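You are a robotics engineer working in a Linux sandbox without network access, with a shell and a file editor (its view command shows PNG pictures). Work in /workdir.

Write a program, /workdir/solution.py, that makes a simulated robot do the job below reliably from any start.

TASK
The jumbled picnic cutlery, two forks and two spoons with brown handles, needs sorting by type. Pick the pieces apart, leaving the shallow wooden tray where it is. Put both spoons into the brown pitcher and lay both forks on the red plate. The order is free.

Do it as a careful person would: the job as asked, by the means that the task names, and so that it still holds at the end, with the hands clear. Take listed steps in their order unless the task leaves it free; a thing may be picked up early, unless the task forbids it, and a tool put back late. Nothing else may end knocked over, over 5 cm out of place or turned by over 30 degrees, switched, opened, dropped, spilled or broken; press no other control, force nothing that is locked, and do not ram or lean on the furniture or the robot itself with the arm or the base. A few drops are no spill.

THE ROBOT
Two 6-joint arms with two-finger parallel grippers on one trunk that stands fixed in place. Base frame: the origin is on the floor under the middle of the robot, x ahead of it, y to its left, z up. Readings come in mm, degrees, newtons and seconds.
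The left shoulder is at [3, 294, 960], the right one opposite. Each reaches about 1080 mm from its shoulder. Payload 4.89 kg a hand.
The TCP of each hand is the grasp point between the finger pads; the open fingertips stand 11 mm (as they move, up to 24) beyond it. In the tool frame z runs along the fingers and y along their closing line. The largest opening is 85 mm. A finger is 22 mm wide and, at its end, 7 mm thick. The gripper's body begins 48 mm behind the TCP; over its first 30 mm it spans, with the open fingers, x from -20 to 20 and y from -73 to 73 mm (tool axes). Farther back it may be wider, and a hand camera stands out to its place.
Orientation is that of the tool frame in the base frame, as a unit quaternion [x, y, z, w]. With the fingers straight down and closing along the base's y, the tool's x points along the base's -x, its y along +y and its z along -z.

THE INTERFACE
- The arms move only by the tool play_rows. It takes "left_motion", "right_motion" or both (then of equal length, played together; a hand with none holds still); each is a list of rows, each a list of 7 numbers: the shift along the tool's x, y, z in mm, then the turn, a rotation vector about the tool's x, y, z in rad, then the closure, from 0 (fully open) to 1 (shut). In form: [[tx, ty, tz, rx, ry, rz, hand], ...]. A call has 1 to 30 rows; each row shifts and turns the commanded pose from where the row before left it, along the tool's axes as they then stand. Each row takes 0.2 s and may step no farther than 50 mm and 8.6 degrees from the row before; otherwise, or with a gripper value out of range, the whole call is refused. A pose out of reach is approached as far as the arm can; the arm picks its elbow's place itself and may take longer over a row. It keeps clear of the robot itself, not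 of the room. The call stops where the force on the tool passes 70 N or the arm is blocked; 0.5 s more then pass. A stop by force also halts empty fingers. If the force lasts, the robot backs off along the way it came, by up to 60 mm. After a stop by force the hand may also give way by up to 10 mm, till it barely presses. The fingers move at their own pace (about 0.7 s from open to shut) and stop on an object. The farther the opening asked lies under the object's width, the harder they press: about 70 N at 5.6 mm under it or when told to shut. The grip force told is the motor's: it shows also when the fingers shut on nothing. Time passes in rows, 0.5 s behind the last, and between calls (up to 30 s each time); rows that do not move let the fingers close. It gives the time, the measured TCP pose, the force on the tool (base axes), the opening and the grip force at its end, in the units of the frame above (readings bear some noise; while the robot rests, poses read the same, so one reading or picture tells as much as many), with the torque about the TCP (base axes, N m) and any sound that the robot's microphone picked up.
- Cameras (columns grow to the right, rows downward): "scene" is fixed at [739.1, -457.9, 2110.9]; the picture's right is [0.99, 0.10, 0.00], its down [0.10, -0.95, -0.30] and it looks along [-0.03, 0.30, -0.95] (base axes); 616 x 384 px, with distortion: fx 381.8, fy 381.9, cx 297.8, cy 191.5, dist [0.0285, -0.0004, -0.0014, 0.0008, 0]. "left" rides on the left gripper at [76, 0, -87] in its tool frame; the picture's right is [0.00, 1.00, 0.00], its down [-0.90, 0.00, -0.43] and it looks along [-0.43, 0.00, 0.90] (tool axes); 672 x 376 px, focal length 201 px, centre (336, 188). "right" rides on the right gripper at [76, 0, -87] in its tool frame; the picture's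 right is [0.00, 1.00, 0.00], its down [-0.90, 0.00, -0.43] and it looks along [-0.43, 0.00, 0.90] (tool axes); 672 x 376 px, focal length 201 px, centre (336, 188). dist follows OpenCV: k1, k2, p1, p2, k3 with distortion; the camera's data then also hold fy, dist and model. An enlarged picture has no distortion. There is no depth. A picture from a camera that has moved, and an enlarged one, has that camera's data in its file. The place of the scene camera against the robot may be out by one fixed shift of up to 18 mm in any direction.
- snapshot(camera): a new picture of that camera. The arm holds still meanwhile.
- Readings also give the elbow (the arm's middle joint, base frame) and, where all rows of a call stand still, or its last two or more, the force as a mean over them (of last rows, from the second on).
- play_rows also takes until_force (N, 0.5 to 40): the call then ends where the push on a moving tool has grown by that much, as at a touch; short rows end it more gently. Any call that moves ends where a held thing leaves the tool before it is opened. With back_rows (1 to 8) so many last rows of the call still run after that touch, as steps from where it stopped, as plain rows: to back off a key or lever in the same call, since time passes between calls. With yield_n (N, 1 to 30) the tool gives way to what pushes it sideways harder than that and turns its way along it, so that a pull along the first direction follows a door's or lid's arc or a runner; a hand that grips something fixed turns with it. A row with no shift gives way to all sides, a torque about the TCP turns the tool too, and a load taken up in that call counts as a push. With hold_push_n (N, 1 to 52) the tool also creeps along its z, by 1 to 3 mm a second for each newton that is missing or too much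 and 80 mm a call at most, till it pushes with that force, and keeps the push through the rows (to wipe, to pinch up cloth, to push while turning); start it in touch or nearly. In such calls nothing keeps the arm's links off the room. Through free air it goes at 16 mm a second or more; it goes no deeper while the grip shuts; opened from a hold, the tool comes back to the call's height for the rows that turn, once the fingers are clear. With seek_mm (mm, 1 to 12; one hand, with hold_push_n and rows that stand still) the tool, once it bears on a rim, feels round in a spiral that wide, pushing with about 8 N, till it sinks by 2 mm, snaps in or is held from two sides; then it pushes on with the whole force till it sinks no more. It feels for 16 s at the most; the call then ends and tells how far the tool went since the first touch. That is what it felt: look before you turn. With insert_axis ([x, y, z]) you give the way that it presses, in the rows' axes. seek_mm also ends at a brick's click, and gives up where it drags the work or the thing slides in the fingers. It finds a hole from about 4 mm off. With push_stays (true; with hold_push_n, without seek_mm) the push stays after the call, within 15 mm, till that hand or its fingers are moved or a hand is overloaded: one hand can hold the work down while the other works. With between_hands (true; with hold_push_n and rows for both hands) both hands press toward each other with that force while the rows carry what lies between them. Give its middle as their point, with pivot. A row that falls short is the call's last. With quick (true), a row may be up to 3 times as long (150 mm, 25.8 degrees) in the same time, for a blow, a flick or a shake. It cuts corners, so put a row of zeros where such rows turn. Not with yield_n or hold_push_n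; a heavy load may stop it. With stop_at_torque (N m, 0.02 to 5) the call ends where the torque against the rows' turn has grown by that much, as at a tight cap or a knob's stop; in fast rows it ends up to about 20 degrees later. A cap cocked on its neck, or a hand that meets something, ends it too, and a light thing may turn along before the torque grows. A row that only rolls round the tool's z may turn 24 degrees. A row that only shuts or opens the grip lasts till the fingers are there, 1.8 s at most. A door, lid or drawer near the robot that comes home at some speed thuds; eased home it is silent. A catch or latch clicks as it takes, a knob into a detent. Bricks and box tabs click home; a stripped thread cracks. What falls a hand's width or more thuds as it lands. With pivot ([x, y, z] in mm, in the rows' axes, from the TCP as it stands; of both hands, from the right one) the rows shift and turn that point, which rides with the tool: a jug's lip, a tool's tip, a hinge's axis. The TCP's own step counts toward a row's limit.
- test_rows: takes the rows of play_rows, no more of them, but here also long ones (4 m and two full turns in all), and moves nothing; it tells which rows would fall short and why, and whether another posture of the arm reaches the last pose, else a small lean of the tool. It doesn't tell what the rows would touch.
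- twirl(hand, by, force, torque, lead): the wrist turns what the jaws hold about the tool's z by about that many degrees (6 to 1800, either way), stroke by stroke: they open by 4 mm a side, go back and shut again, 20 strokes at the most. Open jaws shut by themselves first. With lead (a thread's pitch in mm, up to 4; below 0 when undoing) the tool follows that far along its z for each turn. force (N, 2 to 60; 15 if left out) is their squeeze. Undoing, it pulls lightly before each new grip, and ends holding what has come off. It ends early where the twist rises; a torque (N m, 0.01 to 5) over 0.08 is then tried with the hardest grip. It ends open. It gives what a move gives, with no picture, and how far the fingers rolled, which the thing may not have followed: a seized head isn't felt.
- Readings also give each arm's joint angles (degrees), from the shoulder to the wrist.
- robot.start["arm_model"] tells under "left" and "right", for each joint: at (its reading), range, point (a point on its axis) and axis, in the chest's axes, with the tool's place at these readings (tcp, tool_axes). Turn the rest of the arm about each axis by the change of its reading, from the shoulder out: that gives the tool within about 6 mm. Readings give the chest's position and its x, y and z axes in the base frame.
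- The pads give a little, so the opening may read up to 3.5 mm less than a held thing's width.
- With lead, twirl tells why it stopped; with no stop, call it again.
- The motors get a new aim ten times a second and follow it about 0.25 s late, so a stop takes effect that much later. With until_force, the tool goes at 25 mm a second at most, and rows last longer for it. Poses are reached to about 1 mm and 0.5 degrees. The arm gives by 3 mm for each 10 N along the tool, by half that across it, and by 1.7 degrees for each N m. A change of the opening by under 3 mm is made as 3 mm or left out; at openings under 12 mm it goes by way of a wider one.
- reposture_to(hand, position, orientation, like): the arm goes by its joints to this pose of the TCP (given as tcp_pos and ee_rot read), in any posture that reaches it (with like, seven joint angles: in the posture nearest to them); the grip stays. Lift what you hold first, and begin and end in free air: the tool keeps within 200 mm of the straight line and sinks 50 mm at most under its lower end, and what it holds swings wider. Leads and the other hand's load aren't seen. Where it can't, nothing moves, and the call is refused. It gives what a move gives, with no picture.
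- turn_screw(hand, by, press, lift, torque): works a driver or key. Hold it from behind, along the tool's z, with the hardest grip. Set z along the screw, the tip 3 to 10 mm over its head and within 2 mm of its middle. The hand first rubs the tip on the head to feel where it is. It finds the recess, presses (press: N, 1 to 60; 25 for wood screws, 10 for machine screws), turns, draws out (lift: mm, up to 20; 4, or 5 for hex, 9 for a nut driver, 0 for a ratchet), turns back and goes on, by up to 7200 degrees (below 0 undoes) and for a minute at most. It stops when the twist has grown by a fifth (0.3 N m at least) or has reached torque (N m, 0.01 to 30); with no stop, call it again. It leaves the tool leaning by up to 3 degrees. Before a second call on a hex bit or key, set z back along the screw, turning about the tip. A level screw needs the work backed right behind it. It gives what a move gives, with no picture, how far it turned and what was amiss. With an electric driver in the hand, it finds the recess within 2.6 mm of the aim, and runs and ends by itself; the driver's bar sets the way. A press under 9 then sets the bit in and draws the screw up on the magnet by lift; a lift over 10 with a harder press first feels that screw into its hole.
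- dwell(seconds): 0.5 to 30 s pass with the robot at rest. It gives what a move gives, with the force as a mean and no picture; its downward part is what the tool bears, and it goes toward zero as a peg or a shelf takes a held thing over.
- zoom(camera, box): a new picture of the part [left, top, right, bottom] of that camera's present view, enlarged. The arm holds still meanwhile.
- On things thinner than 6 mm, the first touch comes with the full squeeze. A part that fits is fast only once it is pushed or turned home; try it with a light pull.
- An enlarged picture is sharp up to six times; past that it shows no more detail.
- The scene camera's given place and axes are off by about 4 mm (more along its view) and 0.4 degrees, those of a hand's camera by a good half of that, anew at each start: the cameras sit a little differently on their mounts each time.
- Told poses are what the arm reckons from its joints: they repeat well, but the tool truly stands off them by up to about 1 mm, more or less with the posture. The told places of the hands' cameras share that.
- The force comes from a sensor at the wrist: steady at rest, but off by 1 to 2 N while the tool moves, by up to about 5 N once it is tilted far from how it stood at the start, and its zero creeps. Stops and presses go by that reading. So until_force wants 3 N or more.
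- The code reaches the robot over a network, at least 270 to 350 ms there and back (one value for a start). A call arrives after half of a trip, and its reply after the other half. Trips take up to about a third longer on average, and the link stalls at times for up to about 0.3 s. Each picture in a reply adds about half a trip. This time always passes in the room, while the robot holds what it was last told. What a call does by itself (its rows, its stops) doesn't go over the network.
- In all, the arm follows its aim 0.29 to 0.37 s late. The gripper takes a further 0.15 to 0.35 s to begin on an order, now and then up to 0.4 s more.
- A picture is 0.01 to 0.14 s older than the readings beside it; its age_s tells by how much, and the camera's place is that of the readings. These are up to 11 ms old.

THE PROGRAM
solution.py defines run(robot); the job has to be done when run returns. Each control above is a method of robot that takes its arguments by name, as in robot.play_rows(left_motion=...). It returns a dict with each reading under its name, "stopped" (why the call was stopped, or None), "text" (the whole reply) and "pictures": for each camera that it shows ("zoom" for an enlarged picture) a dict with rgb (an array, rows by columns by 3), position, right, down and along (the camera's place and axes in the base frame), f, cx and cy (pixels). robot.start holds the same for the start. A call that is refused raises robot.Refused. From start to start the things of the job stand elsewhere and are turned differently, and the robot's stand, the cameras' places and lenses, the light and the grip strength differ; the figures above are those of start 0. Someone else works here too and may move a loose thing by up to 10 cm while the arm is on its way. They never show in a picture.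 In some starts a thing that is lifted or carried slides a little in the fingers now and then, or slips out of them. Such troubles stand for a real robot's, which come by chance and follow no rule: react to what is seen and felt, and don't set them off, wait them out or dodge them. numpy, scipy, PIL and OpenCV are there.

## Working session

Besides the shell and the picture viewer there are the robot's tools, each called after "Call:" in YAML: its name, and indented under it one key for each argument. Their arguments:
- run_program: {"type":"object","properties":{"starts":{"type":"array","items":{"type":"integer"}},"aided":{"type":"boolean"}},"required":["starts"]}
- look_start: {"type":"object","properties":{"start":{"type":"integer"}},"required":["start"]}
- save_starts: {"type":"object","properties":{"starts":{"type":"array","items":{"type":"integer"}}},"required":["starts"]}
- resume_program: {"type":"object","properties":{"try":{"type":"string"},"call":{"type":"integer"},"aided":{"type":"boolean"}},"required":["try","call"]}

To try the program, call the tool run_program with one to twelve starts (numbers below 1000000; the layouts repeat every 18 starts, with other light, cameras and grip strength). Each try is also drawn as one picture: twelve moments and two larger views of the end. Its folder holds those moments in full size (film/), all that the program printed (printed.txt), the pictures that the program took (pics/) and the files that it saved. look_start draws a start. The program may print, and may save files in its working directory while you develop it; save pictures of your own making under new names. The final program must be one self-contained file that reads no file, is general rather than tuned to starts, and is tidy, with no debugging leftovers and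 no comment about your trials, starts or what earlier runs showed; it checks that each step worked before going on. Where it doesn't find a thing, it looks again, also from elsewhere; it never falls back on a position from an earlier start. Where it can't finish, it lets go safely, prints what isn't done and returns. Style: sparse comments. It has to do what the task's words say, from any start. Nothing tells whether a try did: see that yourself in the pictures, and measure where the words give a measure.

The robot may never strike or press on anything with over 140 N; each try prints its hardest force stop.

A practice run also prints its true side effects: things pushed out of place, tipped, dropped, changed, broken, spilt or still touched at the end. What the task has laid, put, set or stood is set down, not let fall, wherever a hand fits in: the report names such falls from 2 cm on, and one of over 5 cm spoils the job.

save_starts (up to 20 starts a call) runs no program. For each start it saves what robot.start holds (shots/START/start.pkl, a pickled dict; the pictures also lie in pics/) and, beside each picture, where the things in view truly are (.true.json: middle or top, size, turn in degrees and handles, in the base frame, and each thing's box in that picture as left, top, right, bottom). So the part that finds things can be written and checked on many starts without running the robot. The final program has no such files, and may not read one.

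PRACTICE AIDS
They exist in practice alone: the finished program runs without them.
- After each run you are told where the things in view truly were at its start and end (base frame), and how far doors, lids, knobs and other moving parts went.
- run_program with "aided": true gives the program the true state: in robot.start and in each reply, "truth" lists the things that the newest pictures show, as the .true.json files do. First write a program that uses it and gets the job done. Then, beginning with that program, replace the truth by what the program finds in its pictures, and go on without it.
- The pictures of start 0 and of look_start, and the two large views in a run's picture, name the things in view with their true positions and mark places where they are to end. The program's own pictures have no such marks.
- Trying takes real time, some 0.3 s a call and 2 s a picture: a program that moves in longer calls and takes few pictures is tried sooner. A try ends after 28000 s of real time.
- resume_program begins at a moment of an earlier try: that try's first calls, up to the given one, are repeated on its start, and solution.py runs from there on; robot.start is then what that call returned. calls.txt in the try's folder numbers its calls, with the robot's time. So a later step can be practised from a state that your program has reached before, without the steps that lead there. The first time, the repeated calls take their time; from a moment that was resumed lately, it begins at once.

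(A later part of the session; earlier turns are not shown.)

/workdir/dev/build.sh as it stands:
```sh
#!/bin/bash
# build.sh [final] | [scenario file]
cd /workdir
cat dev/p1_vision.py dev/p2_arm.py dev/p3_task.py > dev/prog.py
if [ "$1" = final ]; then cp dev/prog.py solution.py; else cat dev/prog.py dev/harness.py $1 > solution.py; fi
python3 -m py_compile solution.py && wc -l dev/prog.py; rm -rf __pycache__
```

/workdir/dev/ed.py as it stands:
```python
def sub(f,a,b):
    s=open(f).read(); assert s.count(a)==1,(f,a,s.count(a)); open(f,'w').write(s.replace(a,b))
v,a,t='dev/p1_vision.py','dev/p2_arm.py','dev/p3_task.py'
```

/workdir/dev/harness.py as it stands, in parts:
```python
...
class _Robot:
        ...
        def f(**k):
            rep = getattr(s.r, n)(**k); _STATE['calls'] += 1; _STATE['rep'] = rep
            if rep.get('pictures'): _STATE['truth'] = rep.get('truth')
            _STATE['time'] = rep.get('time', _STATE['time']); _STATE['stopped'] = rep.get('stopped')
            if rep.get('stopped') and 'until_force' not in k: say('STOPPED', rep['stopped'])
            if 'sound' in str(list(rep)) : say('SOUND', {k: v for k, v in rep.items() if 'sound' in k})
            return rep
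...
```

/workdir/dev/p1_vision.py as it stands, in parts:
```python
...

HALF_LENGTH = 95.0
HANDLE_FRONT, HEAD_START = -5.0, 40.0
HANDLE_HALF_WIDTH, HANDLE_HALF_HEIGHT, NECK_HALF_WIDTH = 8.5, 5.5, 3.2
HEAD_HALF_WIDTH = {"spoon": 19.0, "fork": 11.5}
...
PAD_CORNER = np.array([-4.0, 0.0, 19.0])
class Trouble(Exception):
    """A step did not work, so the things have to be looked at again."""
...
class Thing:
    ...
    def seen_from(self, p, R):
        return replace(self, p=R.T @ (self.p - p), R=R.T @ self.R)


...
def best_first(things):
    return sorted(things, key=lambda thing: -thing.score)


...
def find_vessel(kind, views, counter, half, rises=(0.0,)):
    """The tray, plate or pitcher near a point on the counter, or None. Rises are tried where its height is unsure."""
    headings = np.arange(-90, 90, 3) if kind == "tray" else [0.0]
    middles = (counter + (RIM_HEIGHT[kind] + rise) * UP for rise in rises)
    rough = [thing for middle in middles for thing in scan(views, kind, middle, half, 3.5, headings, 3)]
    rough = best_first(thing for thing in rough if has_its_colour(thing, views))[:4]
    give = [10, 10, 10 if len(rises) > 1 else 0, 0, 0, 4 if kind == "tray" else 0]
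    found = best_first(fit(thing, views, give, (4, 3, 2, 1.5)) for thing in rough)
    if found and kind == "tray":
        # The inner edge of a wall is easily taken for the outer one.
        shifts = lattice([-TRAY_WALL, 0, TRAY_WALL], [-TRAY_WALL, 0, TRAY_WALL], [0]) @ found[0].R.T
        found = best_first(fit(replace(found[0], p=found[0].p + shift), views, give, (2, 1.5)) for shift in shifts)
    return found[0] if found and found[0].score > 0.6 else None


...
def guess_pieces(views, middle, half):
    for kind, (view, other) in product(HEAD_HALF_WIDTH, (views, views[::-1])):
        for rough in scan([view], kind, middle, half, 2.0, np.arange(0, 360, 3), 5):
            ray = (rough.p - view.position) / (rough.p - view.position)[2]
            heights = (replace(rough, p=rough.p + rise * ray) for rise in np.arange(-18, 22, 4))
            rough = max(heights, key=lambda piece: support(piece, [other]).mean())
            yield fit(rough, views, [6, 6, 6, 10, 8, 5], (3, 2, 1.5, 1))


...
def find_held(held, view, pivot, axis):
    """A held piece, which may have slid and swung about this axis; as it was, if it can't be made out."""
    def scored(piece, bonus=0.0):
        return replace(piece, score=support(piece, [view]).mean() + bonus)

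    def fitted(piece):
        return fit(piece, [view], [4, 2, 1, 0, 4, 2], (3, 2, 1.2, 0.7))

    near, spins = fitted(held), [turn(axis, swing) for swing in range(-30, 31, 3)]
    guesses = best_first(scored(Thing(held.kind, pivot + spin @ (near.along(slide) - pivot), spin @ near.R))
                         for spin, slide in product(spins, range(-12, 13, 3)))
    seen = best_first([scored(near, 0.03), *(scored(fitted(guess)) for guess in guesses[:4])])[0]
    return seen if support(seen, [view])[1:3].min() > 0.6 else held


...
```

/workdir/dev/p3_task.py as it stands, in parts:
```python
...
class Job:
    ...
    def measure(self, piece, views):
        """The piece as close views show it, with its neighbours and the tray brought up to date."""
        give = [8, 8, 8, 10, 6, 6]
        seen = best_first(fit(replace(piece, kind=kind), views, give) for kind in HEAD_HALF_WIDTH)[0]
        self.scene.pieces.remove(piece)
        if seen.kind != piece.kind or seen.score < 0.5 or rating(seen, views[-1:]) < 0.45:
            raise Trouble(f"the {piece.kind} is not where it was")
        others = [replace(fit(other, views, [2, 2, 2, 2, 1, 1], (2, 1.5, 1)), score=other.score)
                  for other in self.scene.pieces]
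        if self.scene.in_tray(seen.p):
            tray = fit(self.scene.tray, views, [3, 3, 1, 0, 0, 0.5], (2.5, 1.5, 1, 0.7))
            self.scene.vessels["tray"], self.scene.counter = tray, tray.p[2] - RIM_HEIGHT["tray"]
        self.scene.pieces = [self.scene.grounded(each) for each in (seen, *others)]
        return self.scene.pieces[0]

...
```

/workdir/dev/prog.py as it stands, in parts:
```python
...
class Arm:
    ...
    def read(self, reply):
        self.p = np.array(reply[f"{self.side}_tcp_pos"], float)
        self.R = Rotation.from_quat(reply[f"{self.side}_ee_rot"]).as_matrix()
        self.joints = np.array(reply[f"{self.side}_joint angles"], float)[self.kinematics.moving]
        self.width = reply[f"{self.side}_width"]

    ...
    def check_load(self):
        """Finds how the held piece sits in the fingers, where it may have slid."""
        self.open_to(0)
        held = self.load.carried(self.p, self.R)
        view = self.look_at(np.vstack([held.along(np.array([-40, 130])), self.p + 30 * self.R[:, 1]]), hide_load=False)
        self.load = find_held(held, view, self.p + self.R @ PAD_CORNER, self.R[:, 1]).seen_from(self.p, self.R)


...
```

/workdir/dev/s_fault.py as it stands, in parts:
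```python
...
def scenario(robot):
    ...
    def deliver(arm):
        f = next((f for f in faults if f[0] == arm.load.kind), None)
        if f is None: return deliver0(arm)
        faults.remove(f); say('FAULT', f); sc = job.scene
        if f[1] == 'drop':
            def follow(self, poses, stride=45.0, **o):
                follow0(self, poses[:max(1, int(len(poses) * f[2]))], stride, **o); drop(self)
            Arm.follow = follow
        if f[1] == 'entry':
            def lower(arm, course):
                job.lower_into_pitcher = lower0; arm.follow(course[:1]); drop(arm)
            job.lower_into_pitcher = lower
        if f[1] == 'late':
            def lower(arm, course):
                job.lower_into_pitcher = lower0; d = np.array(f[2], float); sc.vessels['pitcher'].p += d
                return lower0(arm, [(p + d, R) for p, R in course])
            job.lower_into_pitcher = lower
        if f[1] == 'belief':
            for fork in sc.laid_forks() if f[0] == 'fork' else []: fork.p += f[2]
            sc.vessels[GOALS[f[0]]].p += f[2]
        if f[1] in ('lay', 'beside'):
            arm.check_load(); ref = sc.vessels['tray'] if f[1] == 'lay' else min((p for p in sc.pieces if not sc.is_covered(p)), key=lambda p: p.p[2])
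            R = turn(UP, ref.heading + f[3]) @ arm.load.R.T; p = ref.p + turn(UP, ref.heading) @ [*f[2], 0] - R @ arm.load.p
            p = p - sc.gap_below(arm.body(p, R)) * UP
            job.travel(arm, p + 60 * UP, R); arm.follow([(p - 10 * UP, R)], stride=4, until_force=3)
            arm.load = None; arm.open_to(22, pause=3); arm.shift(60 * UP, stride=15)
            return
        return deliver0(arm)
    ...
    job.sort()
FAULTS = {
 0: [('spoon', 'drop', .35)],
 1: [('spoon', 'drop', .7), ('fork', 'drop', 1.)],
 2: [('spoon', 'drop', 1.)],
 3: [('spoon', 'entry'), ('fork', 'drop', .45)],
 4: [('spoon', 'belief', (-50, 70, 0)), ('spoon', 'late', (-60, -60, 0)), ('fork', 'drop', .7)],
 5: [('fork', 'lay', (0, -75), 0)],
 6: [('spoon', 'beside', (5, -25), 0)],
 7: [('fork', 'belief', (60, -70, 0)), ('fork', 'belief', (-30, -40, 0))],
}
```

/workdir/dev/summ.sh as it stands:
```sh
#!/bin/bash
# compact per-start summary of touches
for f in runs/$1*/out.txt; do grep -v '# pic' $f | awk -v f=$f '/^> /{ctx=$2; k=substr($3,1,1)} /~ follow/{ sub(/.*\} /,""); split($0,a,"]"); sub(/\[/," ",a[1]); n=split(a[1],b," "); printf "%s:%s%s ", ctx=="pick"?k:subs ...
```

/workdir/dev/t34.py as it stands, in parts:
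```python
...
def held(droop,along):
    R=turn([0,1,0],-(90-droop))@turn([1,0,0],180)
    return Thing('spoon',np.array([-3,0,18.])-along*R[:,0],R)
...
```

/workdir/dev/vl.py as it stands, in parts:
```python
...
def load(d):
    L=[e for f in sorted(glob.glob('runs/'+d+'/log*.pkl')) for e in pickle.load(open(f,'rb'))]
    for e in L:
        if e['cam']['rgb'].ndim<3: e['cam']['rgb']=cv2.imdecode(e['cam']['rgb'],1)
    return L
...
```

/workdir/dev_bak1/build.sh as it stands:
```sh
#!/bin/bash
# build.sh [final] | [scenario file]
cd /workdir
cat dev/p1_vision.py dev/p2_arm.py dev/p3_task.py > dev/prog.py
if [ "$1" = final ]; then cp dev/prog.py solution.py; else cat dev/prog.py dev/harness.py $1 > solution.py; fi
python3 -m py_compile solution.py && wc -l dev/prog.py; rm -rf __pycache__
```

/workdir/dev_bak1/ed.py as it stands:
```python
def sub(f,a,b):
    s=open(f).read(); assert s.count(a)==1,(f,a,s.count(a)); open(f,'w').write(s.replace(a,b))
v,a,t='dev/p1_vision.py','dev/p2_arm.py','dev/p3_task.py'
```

```bash
cd /workdir && python3 - <<'E'
exec(open('dev/ed.py').read())
sub(v,'''"""A held piece, which may have slid and swung about this axis; as it was, if it can't be made out."""''','''"""A held piece, which may have slid and swung about this axis, or None if it can't be made out."""''')
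sub(v,"> 0.6 else held\n","> 0.6 else None\n")
sub(a,'''        self.load = find_held(held, view, self.p + self.R @ PAD_CORNER, self.R[:, 1]).seen_from(self.p, self.R)
''','''        pivot = self.p + self.R @ PAD_CORNER
        found = (find_held(replace(held, kind=kind), view, pivot, self.R[:, 1]) for kind in KINDS)
        self.load = [*best_first(filter(None, found)), held][0].seen_from(self.p, self.R)
        if self.load.kind != held.kind:
            raise Trouble(f"the piece in the fingers is a {self.load.kind}")
''')
sub(v,"HALF_LENGTH = 95.0\n",'KINDS = ("spoon", "fork")\nHALF_LENGTH = 95.0\n')
sub(v,"product(HEAD_HALF_WIDTH, (views","product(KINDS, (views")
sub(t,"for kind in HEAD_HALF_WIDTH)[0]","for kind in KINDS)[0]")
s=open('dev/s_fault.py').read()
s=s.replace("        if f[1] == 'belief':","        if f[1] == 'kind': arm.load.kind = 'fork' if f[0] == 'spoon' else 'spoon'\n        if f[1] == 'belief':")
s+='''FAULTS = {
 0: [('spoon', 'lay', (0, 35), 175)],
 1: [('spoon', 'drop', .7)],
 2: [('spoon', 'drop', .35)],
 3: [('spoon', 'drop', .5), ('fork', 'kind')],
 4: [('spoon', 'kind'), ('fork', 'lay', (0, -20), 170)],
 5: [('spoon', 'drop', .25), ('fork', 'drop', .6)],
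 8: [('spoon', 'drop', .4), ('fork', 'drop', .3)],
 13: [('spoon', 'drop', .3), ('spoon', 'drop', .3)],
 17: [('spoon', 'drop', .25), ('fork', 'drop', .5)],
 9: [('spoon', 'drop', .2), ('spoon', 'drop', .3), ('fork', 'drop', .2)],
}
'''
open('dev/s_fault.py','w').write(s)
E
dev/build.sh dev/s_fault.py
```

```text
1346 dev/prog.py
```

Call:
run_program:
  starts: [0,1,2,3,4,5,8,13,17,9]
  aided: true

```text
start 0: the program ran to its end; ended at 352 s after 146 calls; force stops 0; side effects: none; picture: runs/016_start0/film.png
truly, at the start (base frame, mm): spoon middle [824.0, -67.0, 918.0], turned 21.0 degrees; brown pitcher middle [1015.0, 90.0, 985.0], turned -43.0 degrees; spoon middle [820.0, -136.0, 918.0], turned 22.0 degrees; fork middle [824.0, -66.0, 908.0], turned -3.0 degrees; enamel plate middle [878.0, -399.0, 903.0], turned -166.0 degrees; fork middle [820.0, -136.0, 908.0], turned -3.0 degrees
truly, at the end (base frame, mm): spoon middle [986.0, 104.0, 973.0], turned -28.0 degrees; brown pitcher middle [1015.0, 90.0, 985.0], turned -43.0 degrees; spoon middle [997.0, 112.0, 970.0], turned -142.0 degrees; fork middle [870.0, -419.0, 913.0], turned -24.0 degrees; enamel plate middle [878.0, -399.0, 903.0], turned -166.0 degrees; fork middle [886.0, -379.0, 914.0], turned -23.0 degrees; front left burner knob middle [630.0, -559.0, 905.0], turned to 0.0 degrees (shut 0.0, open 160.0)
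truly, parts that move: pan cabinet drawer slides from 0 (shut) to 395 (open) mm: 0 at the start, 0 to 0 on the way, 0 at the end; linen cabinet top drawer slides from 0 (shut) to 395 (open) mm: 61 at the start, 61 to 61 on the way, 61 at the end; front left burner knob turns from 0 (shut) to 160 (open) degrees: 0 at the start, 0 to 0 on the way, 0 at the end; back left burner knob turns from 0 (shut) to 160 (open) degrees: 0 at the start, 0 to 0 on the way, 0 at the end
Setback: a place is out of the left arm's reach.
Both spoons are in the pitcher and both forks lie on the plate.

start 1: the program ran to its end; ended at 478 s after 201 calls; force stops 0; side effects: none; picture: runs/016_start1/film.png
truly, at the start (base frame, mm): spoon middle [825.0, 108.0, 925.0], turned 23.0 degrees; brown pitcher middle [1011.0, 272.0, 992.0], turned -41.0 degrees; spoon middle [824.0, 39.0, 925.0], turned 24.0 degrees; fork middle [825.0, 109.0, 915.0], turned -1.0 degrees; enamel plate middle [879.0, -201.0, 910.0], turned -179.0 degrees; fork middle [823.0, 39.0, 915.0], turned -1.0 degrees
truly, at the end (base frame, mm): spoon middle [1029.0, 269.0, 997.0], turned -177.0 degrees; brown pitcher middle [1011.0, 272.0, 992.0], turned -41.0 degrees; spoon middle [991.0, 293.0, 978.0], turned -144.0 degrees; fork middle [883.0, -180.0, 921.0], turned -10.0 degrees; enamel plate middle [879.0, -201.0, 910.0], turned -179.0 degrees; fork middle [876.0, -224.0, 921.0], turned -10.0 degrees; back left burner knob middle [646.0, -470.0, 912.0], turned to 0.0 degrees (shut 0.0, open 160.0); front left burner knob middle [648.0, -390.0, 912.0], turned to 0.0 degrees (shut 0.0, open 160.0)
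truly, parts that move: back left burner knob turns from 0 (shut) to 160 (open) degrees: 0 at the start, 0 to 0 on the way, 0 at the end; front left burner knob turns from 0 (shut) to 160 (open) degrees: 0 at the start, 0 to 0 on the way, 0 at the end; pan cabinet drawer slides from 0 (shut) to 395 (open) mm: 0 at the start, 0 to 0 on the way, 0 at the end; linen cabinet top drawer slides from 0 (shut) to 395 (open) mm: 47.7 at the start, 47.7 to 47.7 on the way, 47.7 at the end
Setback: the spoon left the fingers.
Setback: the left arm did not get where it was sent.
Setback: the left arm did not get where it was sent.
Setback: the left arm did not get where it was sent.
Setback: the left arm did not get where it was sent.
Both spoons are in the pitcher and both forks lie on the plate.

start 2: the program ran to its end; ended at 442 s after 179 calls; force stops 0; side effects: none; picture: runs/016_start2/film.png
truly, at the start (base frame, mm): spoon middle [746.0, 14.0, 915.0], turned 27.0 degrees; brown pitcher middle [922.0, 188.0, 982.0], turned -38.0 degrees; spoon middle [749.0, -55.0, 915.0], turned 27.0 degrees; fork middle [746.0, 15.0, 904.0], turned 2.0 degrees; enamel plate middle [894.0, -268.0, 900.0], turned -176.0 degrees; fork middle [748.0, -55.0, 904.0], turned 2.0 degrees
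truly, at the end (base frame, mm): spoon middle [906.0, 223.0, 976.0], turned 153.0 degrees; brown pitcher middle [922.0, 188.0, 982.0], turned -38.0 degrees; spoon middle [903.0, 202.0, 966.0], turned 175.0 degrees; fork middle [898.0, -245.0, 910.0], turned -15.0 degrees; enamel plate middle [894.0, -268.0, 900.0], turned -176.0 degrees; fork middle [887.0, -288.0, 910.0], turned -15.0 degrees; front left burner knob middle [599.0, -494.0, 902.0], turned to 0.0 degrees (shut 0.0, open 160.0); back left burner knob middle [602.0, -574.0, 902.0], turned to 0.0 degrees (shut 0.0, open 160.0)
truly, parts that move: pan cabinet drawer slides from 0 (shut) to 395 (open) mm: 0 at the start, 0 to 0 on the way, 0 at the end; front left burner knob turns from 0 (shut) to 160 (open) degrees: 0 at the start, 0 to 0 on the way, 0 at the end; back left burner knob turns from 0 (shut) to 160 (open) degrees: 0 at the start, 0 to 0 on the way, 0 at the end; linen cabinet top drawer slides from 0 (shut) to 395 (open) mm: 0 at the start, 0 to 0 on the way, 0 at the end
Setback: the spoon left the fingers.
Setback: the fork is not where it was.
Both spoons are in the pitcher and both forks lie on the plate.

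start 3: the program ran to its end; ended at 366 s after 166 calls; force stops 0; side effects: none; picture: runs/016_start3/film.png
truly, at the start (base frame, mm): spoon middle [750.0, 64.0, 918.0], turned 28.0 degrees; brown pitcher middle [923.0, 241.0, 985.0], turned -37.0 degrees; spoon middle [754.0, -5.0, 918.0], turned 28.0 degrees; fork middle [750.0, 65.0, 907.0], turned 3.0 degrees; enamel plate middle [850.0, -267.0, 903.0], turned 90.0 degrees; fork middle [754.0, -5.0, 907.0], turned 3.0 degrees
truly, at the end (base frame, mm): spoon middle [909.0, 251.0, 973.0], turned -146.0 degrees; brown pitcher middle [923.0, 241.0, 985.0], turned -37.0 degrees; spoon middle [895.0, 265.0, 974.0], turned -145.0 degrees; fork middle [856.0, -244.0, 913.0], turned -13.0 degrees; enamel plate middle [850.0, -267.0, 903.0], turned 91.0 degrees; fork middle [845.0, -287.0, 913.0], turned -14.0 degrees; front left burner knob middle [611.0, -447.0, 905.0], turned to 0.0 degrees (shut 0.0, open 160.0); back left burner knob middle [615.0, -526.0, 905.0], turned to 0.0 degrees (shut 0.0, open 160.0)
truly, parts that move: front left burner knob turns from 0 (shut) to 160 (open) degrees: 0 at the start, 0 to 0 on the way, 0 at the end; back left burner knob turns from 0 (shut) to 160 (open) degrees: 0 at the start, 0 to 0 on the way, 0 at the end; pan cabinet drawer slides from 0 (shut) to 395 (open) mm: 0 at the start, 0 to 0 on the way, 0 at the end; linen cabinet top drawer slides from 0 (shut) to 395 (open) mm: 0 at the start, 0 to 0 on the way, 0 at the end
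Setback: the spoon left the fingers.
Setback: the piece in the fingers is a fork.
Both spoons are in the pitcher and both forks lie on the plate.

start 4: the program ran to its end; ended at 326 s after 146 calls; force stops 0; side effects: none; picture: runs/016_start4/film.png
truly, at the start (base frame, mm): spoon middle [764.0, 35.0, 910.0], turned 23.0 degrees; brown pitcher middle [950.0, 199.0, 977.0], turned -41.0 degrees; spoon middle [763.0, -34.0, 910.0], turned 24.0 degrees; fork middle [764.0, 37.0, 899.0], turned -1.0 degrees; enamel plate middle [766.0, -298.0, 895.0], turned 11.0 degrees; fork middle [762.0, -33.0, 899.0], turned -1.0 degrees
truly, at the end (base frame, mm): spoon middle [921.0, 216.0, 963.0], turned -34.0 degrees; brown pitcher middle [950.0, 199.0, 977.0], turned -41.0 degrees; spoon middle [929.0, 223.0, 962.0], turned -151.0 degrees; fork middle [771.0, -276.0, 905.0], turned -15.0 degrees; enamel plate middle [766.0, -297.0, 895.0], turned 11.0 degrees; fork middle [760.0, -318.0, 905.0], turned -15.0 degrees; front left burner knob middle [586.0, -463.0, 897.0], turned to 0.0 degrees (shut 0.0, open 160.0); back left burner knob middle [585.0, -543.0, 897.0], turned to 0.0 degrees (shut 0.0, open 160.0)
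truly, parts that move: front left burner knob turns from 0 (shut) to 160 (open) degrees: 0 at the start, 0 to 0 on the way, 0 at the end; back left burner knob turns from 0 (shut) to 160 (open) degrees: 0 at the start, 0 to 0 on the way, 0 at the end; pan cabinet drawer slides from 0 (shut) to 395 (open) mm: 0 at the start, 0 to 0 on the way, 0 at the end; linen cabinet top drawer slides from 0 (shut) to 395 (open) mm: 0 at the start, 0 to 0 on the way, 0 at the end
Setback: the piece in the fingers is a spoon.
Setback: a place is out of the right arm's reach.
Both spoons are in the pitcher and both forks lie on the plate.

start 5: the program ran to its end; ended at 712 s after 272 calls; force stops 0; side effects: none; picture: runs/016_start5/film.png
truly, at the start (base frame, mm): spoon middle [788.0, -13.0, 911.0], turned 24.0 degrees; brown pitcher middle [972.0, 152.0, 978.0], turned -41.0 degrees; spoon middle [787.0, -82.0, 911.0], turned 24.0 degrees; fork middle [787.0, -12.0, 900.0], turned -1.0 degrees; enamel plate middle [840.0, -352.0, 897.0], turned 97.0 degrees; fork middle [786.0, -82.0, 900.0], turned -1.0 degrees
truly, at the end (base frame, mm): spoon middle [947.0, 178.0, 967.0], turned -149.0 degrees; brown pitcher middle [972.0, 152.0, 978.0], turned -41.0 degrees; spoon middle [957.0, 163.0, 968.0], turned -163.0 degrees; fork middle [837.0, -307.0, 907.0], turned 5.0 degrees; enamel plate middle [840.0, -352.0, 897.0], turned 97.0 degrees; fork middle [833.0, -372.0, 907.0], turned -20.0 degrees; front left burner knob middle [614.0, -512.0, 898.0], turned to 0.0 degrees (shut 0.0, open 160.0); back left burner knob middle [613.0, -592.0, 898.0], turned to 0.0 degrees (shut 0.0, open 160.0)
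truly, parts that move: pan cabinet drawer slides from 0 (shut) to 395 (open) mm: 32.4 at the start, 32.4 to 32.4 on the way, 32.4 at the end; front left burner knob turns from 0 (shut) to 160 (open) degrees: 0 at the start, 0 to 0 on the way, 0 at the end; back left burner knob turns from 0 (shut) to 160 (open) degrees: 0 at the start, 0 to 0 on the way, 0 at the end; linen cabinet top drawer slides from 0 (shut) to 395 (open) mm: 0 at the start, 0 to 0 on the way, 0 at the end
Setback: the spoon left the fingers.
Setback: the fork left the fingers.
Both spoons are in the pitcher and both forks lie on the plate.

start 8: the program ran to its end; ended at 750 s after 304 calls; force stops 0; side effects: none; picture: runs/016_start8/film.png
truly, at the start (base frame, mm): spoon middle [805.0, 42.0, 918.0], turned 31.0 degrees; brown pitcher middle [968.0, 228.0, 985.0], turned -34.0 degrees; spoon middle [813.0, -27.0, 918.0], turned 31.0 degrees; fork middle [805.0, 43.0, 907.0], turned 6.0 degrees; enamel plate middle [794.0, -271.0, 903.0], turned -88.0 degrees; fork middle [812.0, -27.0, 907.0], turned 6.0 degrees
truly, at the end (base frame, mm): spoon middle [947.0, 252.0, 974.0], turned -141.0 degrees; brown pitcher middle [976.0, 229.0, 985.0], turned -35.0 degrees; spoon middle [963.0, 238.0, 974.0], turned -146.0 degrees; fork middle [788.0, -289.0, 913.0], turned -13.0 degrees; enamel plate middle [794.0, -270.0, 903.0], turned -88.0 degrees; fork middle [798.0, -248.0, 913.0], turned -14.0 degrees
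truly, parts that move: pan cabinet drawer slides from 0 (shut) to 395 (open) mm: 59.4 at the start, 59.4 to 59.4 on the way, 59.4 at the end; front left burner knob turns from 0 (shut) to 160 (open) degrees: 0 at the start, 0 to 0 on the way, 0 at the end; linen cabinet top drawer slides from 0 (shut) to 395 (open) mm: 0 at the start, 0 to 0 on the way, 0 at the end; back left burner knob turns from 0 (shut) to 160 (open) degrees: 0 at the start, 0 to 0 on the way, 0 at the end
Setback: the spoon left the fingers.
Setback: the fork left the fingers.
Setback: the spoon did not reach the pitcher's floor.
Setback: no pose of the arm suits the next move.
Both spoons are in the pitcher and both forks lie on the plate.

start 13: the program ran to its end; ended at 1082 s after 469 calls; force stops 0; side effects: spoon on the floor; picture: runs/016_start13/film.png
truly, at the start (base frame, mm): spoon middle [849.0, 64.0, 925.0], turned 27.0 degrees; brown pitcher middle [1023.0, 240.0, 992.0], turned -37.0 degrees; spoon middle [853.0, -5.0, 925.0], turned 28.0 degrees; fork middle [849.0, 65.0, 914.0], turned 3.0 degrees; enamel plate middle [921.0, -252.0, 910.0], turned 90.0 degrees; fork middle [852.0, -5.0, 914.0], turned 3.0 degrees
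truly, at the end (base frame, mm): spoon middle [997.0, 262.0, 976.0], turned -31.0 degrees; brown pitcher middle [1023.0, 240.0, 992.0], turned -37.0 degrees; spoon middle [504.0, 162.0, 14.0], turned -110.0 degrees; fork middle [927.0, -229.0, 920.0], turned -14.0 degrees; enamel plate middle [921.0, -252.0, 910.0], turned 90.0 degrees; fork middle [915.0, -272.0, 920.0], turned -14.0 degrees
truly, parts that move: pan cabinet drawer slides from 0 (shut) to 395 (open) mm: 64.3 at the start, 64.3 to 64.3 on the way, 64.3 at the end; front left burner knob turns from 0 (shut) to 160 (open) degrees: 0 at the start, 0 to 0 on the way, 0 at the end; linen cabinet top drawer slides from 0 (shut) to 395 (open) mm: 0 at the start, 0 to 0 on the way, 0 at the end; back left burner knob turns from 0 (shut) to 160 (open) degrees: 0 at the start, 0 to 0 on the way, 0 at the end; linen cabinet middle drawer slides from 0 (shut) to 395 (open) mm: 0 at the start, 0 to 0 on the way, 0 at the end
Setback: the spoon left the fingers.
Setback: the spoon left the fingers.
Not done: 1 of the two spoons not seen in the pitcher.

start 17: the program ran to its end; ended at 867 s after 450 calls; force stops 0; side effects: fork was dropped, not set down; fork was let fall 6 cm into its place; picture: runs/016_start17/film.png
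truly, at the start (base frame, mm): spoon middle [900.0, 55.0, 915.0], turned 31.0 degrees; brown pitcher middle [1064.0, 241.0, 982.0], turned -34.0 degrees; spoon middle [908.0, -14.0, 915.0], turned 31.0 degrees; fork middle [900.0, 55.0, 904.0], turned 6.0 degrees; enamel plate middle [1002.0, -250.0, 900.0], turned 95.0 degrees; fork middle [908.0, -14.0, 904.0], turned 6.0 degrees
truly, at the end (base frame, mm): spoon middle [1036.0, 264.0, 969.0], turned -133.0 degrees; brown pitcher middle [1064.0, 241.0, 982.0], turned -34.0 degrees; spoon middle [1085.0, 244.0, 986.0], turned 178.0 degrees; fork middle [935.0, -112.0, 900.0], turned -2.0 degrees; enamel plate middle [1002.0, -250.0, 900.0], turned 95.0 degrees; fork middle [995.0, -270.0, 910.0], turned -15.0 degrees
truly, parts that move: pan cabinet drawer slides from 0 (shut) to 395 (open) mm: 78.9 at the start, 78.9 to 78.9 on the way, 78.9 at the end; front left burner knob turns from 0 (shut) to 160 (open) degrees: 0 at the start, 0 to 0 on the way, 0 at the end; linen cabinet top drawer slides from 0 (shut) to 395 (open) mm: 0 at the start, 0 to 0 on the way, 0 at the end; back left burner knob turns from 0 (shut) to 160 (open) degrees: 0 at the start, 0 to 0 on the way, 0 at the end
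Setback: the spoon left the fingers.
Setback: the left arm did not get where it was sent.
Setback: the left arm did not get where it was sent.
Setback: the left arm did not get where it was sent.
Setback: the left arm did not get where it was sent.
Setback: the left arm did not get where it was sent.
Setback: the left arm did not get where it was sent.
Setback: the left arm did not get where it was sent.
Setback: the left arm did not get where it was sent.
Setback: the left arm did not get where it was sent.
Setback: the left arm did not get where it was sent.
Setback: the left arm did not get where it was sent.
Setback: the left arm did not get where it was sent.
Setback: the left arm did not get where it was sent.
Setback: the left arm did not get where it was sent.
Setback: the left arm did not get where it was sent.
Setback: the left arm did not get where it was sent.
Setback: the left arm did not get where it was sent.
Setback: the left arm did not get where it was sent.
Setback: the left arm did not get where it was sent.
Setback: the left arm did not get where it was sent.
Setback: the left arm did not get where it was sent.
Setback: the left arm did not get where it was sent.
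Setback: the left arm did not get where it was sent.
Setback: the left arm did not get where it was sent.
Setback: the left arm did not get where it was sent.
Setback: the left arm did not get where it was sent.
Setback: the left arm did not get where it was sent.
Setback: the fork left the fingers.
Not done: 1 of the two forks not seen on the plate.

start 9: the program ran to its end; ended at 640 s after 254 calls; force stops 0; side effects: none; picture: runs/016_start9/film.png
truly, at the start (base frame, mm): spoon middle [740.0, 42.0, 907.0], turned 30.0 degrees; brown pitcher middle [906.0, 225.0, 974.0], turned -35.0 degrees; spoon middle [747.0, -27.0, 907.0], turned 30.0 degrees; fork middle [740.0, 43.0, 896.0], turned 5.0 degrees; enamel plate middle [760.0, -279.0, 892.0], turned -11.0 degrees; fork middle [746.0, -27.0, 896.0], turned 5.0 degrees
truly, at the end (base frame, mm): spoon middle [885.0, 242.0, 959.0], turned -152.0 degrees; brown pitcher middle [906.0, 225.0, 974.0], turned -35.0 degrees; spoon middle [875.0, 245.0, 959.0], turned 25.0 degrees; fork middle [753.0, -299.0, 902.0], turned -14.0 degrees; enamel plate middle [759.0, -278.0, 892.0], turned -11.0 degrees; fork middle [765.0, -256.0, 902.0], turned -14.0 degrees; front left burner knob middle [620.0, -474.0, 894.0], turned to 0.0 degrees (shut 0.0, open 160.0); back left burner knob middle [628.0, -553.0, 894.0], turned to 0.0 degrees (shut 0.0, open 160.0)
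truly, parts that move: front left burner knob turns from 0 (shut) to 160 (open) degrees: 0 at the start, 0 to 0 on the way, 0 at the end; back left burner knob turns from 0 (shut) to 160 (open) degrees: 0 at the start, 0 to 0 on the way, 0 at the end; pan cabinet drawer slides from 0 (shut) to 395 (open) mm: 0 at the start, 0 to 0 on the way, 0 at the end; linen cabinet top drawer slides from 0 (shut) to 395 (open) mm: 0 at the start, 0 to 0 on the way, 0 at the end
Setback: the spoon left the fingers.
Setback: the spoon left the fingers.
Setback: the spoon left the fingers.
Setback: no pose of the arm suits the next move.
Setback: the fork left the fingers.
Both spoons are in the pitcher and both forks lie on the plate.
```

```bash
cd /workdir; dev/summ.sh 016; for s in 17 1; do echo == $s; grep -v '# pic' runs/016_start$s/out.txt | grep -B2 -m4 '!! follow' | cut -c1-330; done; echo; grep '!! follow' runs/016_start17/out.txt | cut -c1-150 | tail -n +5 | awk 'NR%4==0'
```

```text
s:F0.3 d40 BACK d40 d40 put:T12. L1 s:F-0.8 d41 d41 put:T10.4 L2 f:T3.5 d66 d63 lay:T16.5 f:T4.1 d66 d64 lay:T17.2 016_start0
s:F0.2 d40 BACK f:T4.3 d67 d65 lay:T14.5 s:F-0.5 d79 LAY_ASIDE BACK d79 LAY_ASIDE BACK d78 LAY_ASIDE lay:T14.7 s:T4.1 d44 d44 put:T11.1 L1 s:T4. d46 d46 put:T12.3 L2 f:T3.3 d66 d64 lay:T15.2 016_start1
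s:F-0.1 d40 BACK DRAG dra:T6.2 dra:F-0.4 DRAG dra:T3.4 dra:F0. DRAG dra:T3.6 dra:F-0.1 DRAG dra:T4.3 dra:F-0.1 DRAG dra:T4.3 dra:F-0.3 DRAG dra:T5.4 dra:F-0.2 DRAG dra:T3.4 dra:F-0.1 DRAG dra:T3.5 dra:F0.3 s:F0.3 d44 BACK f:T4. d68 d65 lay:T13.8 f:T4.3 d67 d64 lay:T15.1 s:T3.9 d75 LAY_ASIDE lay:T17.8 s:T4.1 d45 d45 put:T8.7 L1 L1 SEARCH SEARCH SEARCH SEARCH 016_start13
s:F0.2 d40 BACK s:F0.1 d41 d42 put:T11.3 L1 s:F-0.3 d38 BACK d38 BACK d38 BACK d38 BACK d38 BACK d38 BACK d38 BACK d38 LAY_ASIDE lay:T11.1 s:F0.2 d37 BACK d37 BACK d37 BACK d37 BACK d37 BACK d37 BACK d37 BACK d38 LAY_ASIDE lay:T10.6 s:F-0.2 d38 BACK d38 BACK d38 BACK d38 BACK d38 BACK d38 BACK d38 BACK d38 LAY_ASIDE lay:T10.6 s:F-0.2 d38 BACK d38 BACK d38 BACK d38 BACK d38 BACK d38 BACK d38 d39 put:T10.5 L2 f:T3.1 d66 BACK f:T3.4 d64 d64 lay:T15.6 L2 SEARCH SEARCH SEARCH SEARCH 016_start17
s:F0.2 d42 BACK s:F0.3 d33 d34 put:T10.8 L1 BACK s:F-0.1 d42 d42 put:T9.7 L1 f:T3.2 d64 d64 lay:T16.3 f:T3.8 d65 d60 lay:T21.2 016_start2
s:F0.2 d41 BACK s:F-0.3 d47 d47 put:T11.8 L1 s:F0.8 d40 d40 put:T11.2 L2 f:T3.3 BACK d66 d65 lay:T13.4 f:T2.9 d65 d64 lay:T16.4 016_start3
s:F0.2 BACK d42 d41 put:T10.4 L1 s:F-1.2 d41 d41 put:T10.3 L2 f:T5. d66 BACK d67 d65 lay:T15.4 f:T3.7 d65 d64 lay:T17. 016_start4
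s:F-0.3 d40 BACK DRAG dra:T6.5 dra:F-0.4 DRAG dra:T5.6 dra:F-1. DRAG dra:T6.5 dra:F-0.1 s:F-0.2 d40 d40 put:T11.7 L1 f:T3.7 d66 BACK f:T3.6 d65 d64 lay:T16.4 f:T3.6 d-78 d-78 lay:T16.7 s:F-0.3 d62 LAY_ASIDE lay:T16.9 s:T4.4 d43 d44 put:T12.2 L2 016_start5
s:F-0.2 d40 BACK f:T2.6 d68 BACK s:T3.9 d46 d46 put:T11.1 L1 f:T2.6 d65 d63 lay:T16.8 DRAG dra:T5.7 dra:F0.3 f:F2.9 d65 d64 lay:T16.8 L1 SEARCH s:T3. d63 d62 put:T18.1 BACK L1 d60 d57 BACK L1 d58 LAY_ASIDE lay:T17.4 s:T3.1 d43 d44 put:T10.6 L2 016_start8
s:F0.1 d40 BACK DRAG dra:T8.8 dra:F-0.6 s:F-0. BACK s:F-0.1 d44 BACK s:F-0.6 d46 d44 BACK L0 d43 d44 put:T13. L1 s:T3.6 d45 d40 put:T14.1 L2 f:T3.8 d68 BACK f:T3.8 d64 d64 lay:T17. f:T4. d67 d64 lay:T15.8 016_start9
== 17
= check_load left [31.  -0.6 66.5] droop 38.0 s0.96 w18.4
> put_in_pitcher left t=158
  !! follow left to [ 890.  252. 1260.] at [ 856.  -52. 1107.] q [  32.   69.    1.   91.  131. -120.] the left arm did not get where it was sent | None
--
= check_load left [31.2 -0.5 66.9] droop 38.2 s0.95 w18.4
> put_in_pitcher left t=168
  !! follow left to [ 889.  252. 1260.] at [ 855.  -50. 1116.] q [  32.   69.    1.   91.  131. -120.] the left arm did not get where it was sent | None
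--
= check_load left [30.8 -0.7 66.8] droop 38.0 s0.96 w18.0
> put_in_pitcher left t=173
  !! follow left to [ 890.  253. 1260.] at [ 854.  -49. 1122.] q [  32.   68.    1.   91.  131. -120.] the left arm did not get where it was sent | None
--
= check_load left [31.  -0.8 67.2] droop 38.1 s0.96 w18.0
> put_in_pitcher left t=179
  !! follow left to [ 889.  253. 1260.] at [ 853.  -49. 1127.] q [  32.   68.    1.   91.  131. -120.] the left arm did not get where it was sent | None
== 1
= check_load left [18.2  0.1 19.2] droop 79.0 s0.86 w18.0
> lay_aside left t=190
  !! follow left to [802.  22. 995.] at [ 840.  133. 1081.] q [ 14.  63.   2.  64. 102. -81.] the left arm did not get where it was sent | None
  !! lay_aside Trouble('the left arm did not get where it was sent')
> back_off t=193
  !! follow left to [ 840.  133. 1105.] at [ 839.  133. 1086.] q [ 14.  63.   1.  63. 102. -81.] the left arm did not get where it was sent | None
--
= check_load left [18.   0.2 18.8] droop 78.7 s0.85 w18.0
> lay_aside left t=197
  !! follow left to [803.  22. 995.] at [ 837.  134. 1095.] q [ 14.  62.   2.  63. 102. -81.] the left arm did not get where it was sent | None
  !! lay_aside Trouble('the left arm did not get where it was sent')
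> back_off t=199
  !! follow left to [ 837.  134. 1116.] at [ 836.  134. 1099.] q [ 14.  62.   1.  63. 102. -81.] the left arm did not get where it was sent | None

  !! follow left to [ 876.  240. 1268.] at [ 850.  -56. 1109.] q [  33.   69.    1.   90.  131. -119.] the left arm did not get where it was sent | No
  !! follow left to [ 875.  242. 1269.] at [ 845.  -51. 1143.] q [  33.   66.    2.   91.  131. -120.] the left arm did not get where it was sent | No
  !! follow left to [ 875.  242. 1269.] at [ 849.  -55. 1119.] q [  33.   68.    1.   90.  131. -119.] the left arm did not get where it was sent | No
  !! follow left to [ 875.  243. 1269.] at [ 843.  -49. 1155.] q [  32.   66.    2.   91.  131. -120.] the left arm did not get where it was sent | No
  !! follow left to [ 875.  241. 1269.] at [ 848.  -52. 1121.] q [  32.   68.    1.   90.  131. -118.] the left arm did not get where it was sent | No
```

```bash
cd /workdir && grep -v '# pic' runs/016_start17/out.txt | grep -A40 "FAULT ('fork" | cut -c1-250; echo ==13; grep -v '# pic' runs/016_start13/out.txt | grep -A7 "DROP" | cut -c1-250
```

```text
FAULT ('fork', 'drop', 0.5)
= check_load right [16.3 -0.9 30.8] droop 65.5 s0.84 w18.0
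> lay_on_plate right t=551
  DROP at [914. -88. 999.]
  !! lay_on_plate Trouble('the fork left the fingers')
> back_off t=558
> inspect [942. -89. 978.] t=559
  = find_pieces [fork[907.1 -15.1 902. ] h6.3 p0.2 r1 s0.89 err[-1. -1. -2.]; fork[ 935.2 -112.6  897. ] h-4.0 p0.3 r-2 s0.63 err[ 0. -1. -3.]]
> inspect [904.  19. 916.] t=565
  = find_vessel tray tray[902.9  19.  916.2] h6.2 p0.0 r-0 s0.84
  = find_pieces [fork[907.6 -15.6 898.8] h6.7 p-2.1 r0 s0.82 err[-0. -2. -5.]; fork[ 933.2 -113.7  898.5] h-6.0 p4.6 r15 s0.61 err[-2. -2. -1.]]
= grasp_for_goal Grasp(right lean25 side0 p[880. -19. 927.] open30 room28.3)
> pick fork[907.6 -15.6 906.5] h6.7 p-2.1 r0 s0.82 err[-0. -2.  3.] Grasp(right lean25 side0 p[880. -19. 927.] open30 room28.3) t=572
  = measure fork[907.  -14.  904.6] h5.9 p-0.1 r-2 s0.91 err[-1. -0.  1.] last [92. 99. 91. 96.] counter 889.0
  ~ follow {'until_force': 4} True off [-0.2 -0.3  3.4] F [-0.4, 0.9, 0.6]
= check_load right [16.9 -0.6 31.1] droop 63.8 s0.85 w18.0
> lay_on_plate right t=596
  = check_load right [17.4 -0.3 30.9] droop 63.7 s0.86 w18.0
  = find_vessel plate plate[1001.  -250.6  907. ] h-0.0 p0.0 r-0 s0.99 err[-1. -1.  7.]
  ~ follow {'until_force': 3} True off [-0.   0.4 15.6] F [-1.2, 0.8, 0.0]
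  = find_vessel plate plate[ 999.1 -247.5  907. ] h-0.0 p0.0 r-0 s0.90 err[-3.  2.  7.]
  = let_go 
> inspect [ 999. -248.  907.] t=613
  = find_vessel plate plate[ 999.9 -250.4  907. ] h-0.0 p0.0 r-0 s0.98 err[-2. -0.  7.]
  = find_pieces [fork[ 994.  -270.5  908.3] h-15.7 p0.4 r-5 s0.93 err[-1. -0. -2.]]
> inspect [903.  19. 916.] t=618
  = find_vessel tray tray[902.9  19.2 916. ] h6.2 p0.0 r-0 s0.84
  = find_pieces [fork[ 932.  -111.4  904.8] h-5.5 p2.5 r26 s0.64 err[-3.  1.  5.]]
> look_into_pitcher t=627
  > park right t=627
  = find_vessel pitcher pitcher[1039.2  258.  1074. ] h0.0 p-0.0 r-0 s0.98
  = find_leaning [spoon[1080.1  241.2  988.7] h178.2 p74.8 r0 s1.00 err[-5. -3.  3.]; spoon[1035.2  261.5  963.6] h-130.5 p44.5 r2 s0.95 err[-1. -2. -5.]]
> inspect [1000. -250.  907.] t=651
  > park left t=651
  = find_vessel plate plate[ 999.9 -250.3  907. ] h0.0 p0.0 r-0 s0.98 err[-2. -0.  7.]
  = find_pieces [fork[ 993.9 -270.8  908.1] h-15.2 p0.3 r-4 s0.93 err[-1. -1. -2.]]
> search t=674
  > survey t=674
    = find_vessel pitcher pitcher[1040.4  257.6 1074. ] h-0.0 p0.0 r-0 s0.93
    = find_vessel plate plate[ 999.6 -248.2  908.7] h-0.0 p0.0 r0 s0.94 err[-2.  2.  9.]
    = find_vessel tray tray[904.3  20.7 916.9] h6.4 p-0.0 r-0 s0.79
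==13
  DROP at [ 800.   37. 1177.]
  !! put_in_pitcher Trouble('the spoon left the fingers')
> back_off t=51
> inspect [850.  30. 925.] t=53
  = find_vessel tray tray[850.3  30.4 925.2] h3.0 p-0.0 r0 s0.86
  = find_pieces [spoon[790.3  39.4 930.1] h98.3 p-2.8 r4 s0.95 err[-1.  1.  2.]; fork[851.8  -3.7 910.5] h2.7 p-1.4 r-2 s0.85 err[-0.  1. -4.]; spoon[853.6  38.1 916.9] h11.1 p-1.2 r8 s0.81 err[-0.  1. -0.]; fork[848.   65.9 913.1] h2.3 p1.6 r7 s0.90
= grasp_for_goal None
= grasp_for_tray None
--
  DROP at [ 804.   92. 1211.]
  !! put_in_pitcher Trouble('the spoon left the fingers')
> back_off t=562
> inspect [851.  30. 925.] t=564
  = find_vessel tray tray[850.4  30.  925.3] h3.0 p-0.0 r0 s0.87
  = find_pieces [spoon[798.1 190.8 904.4] h169.3 p-1.0 r5 s0.93 err[-1.  1.  0.]; fork[851.   -1.9 908.7] h2.4 p-2.0 r1 s0.89 err[ 1.  1. -5.]; fork[848.6  66.1 910.5] h2.1 p-1.7 r2 s0.88 err[-0.  2. -4.]]
= grasp_for_goal Grasp(right lean25 side0 p[823.  -3. 936.] open30 room32.1)
> pick fork[851.   -1.9 915.5] h2.4 p-2.0 r1 s0.89 err[1. 1. 2.] Grasp(right lean25 side0 p[823.  -3. 936.] open30 room32.1) t=570
```

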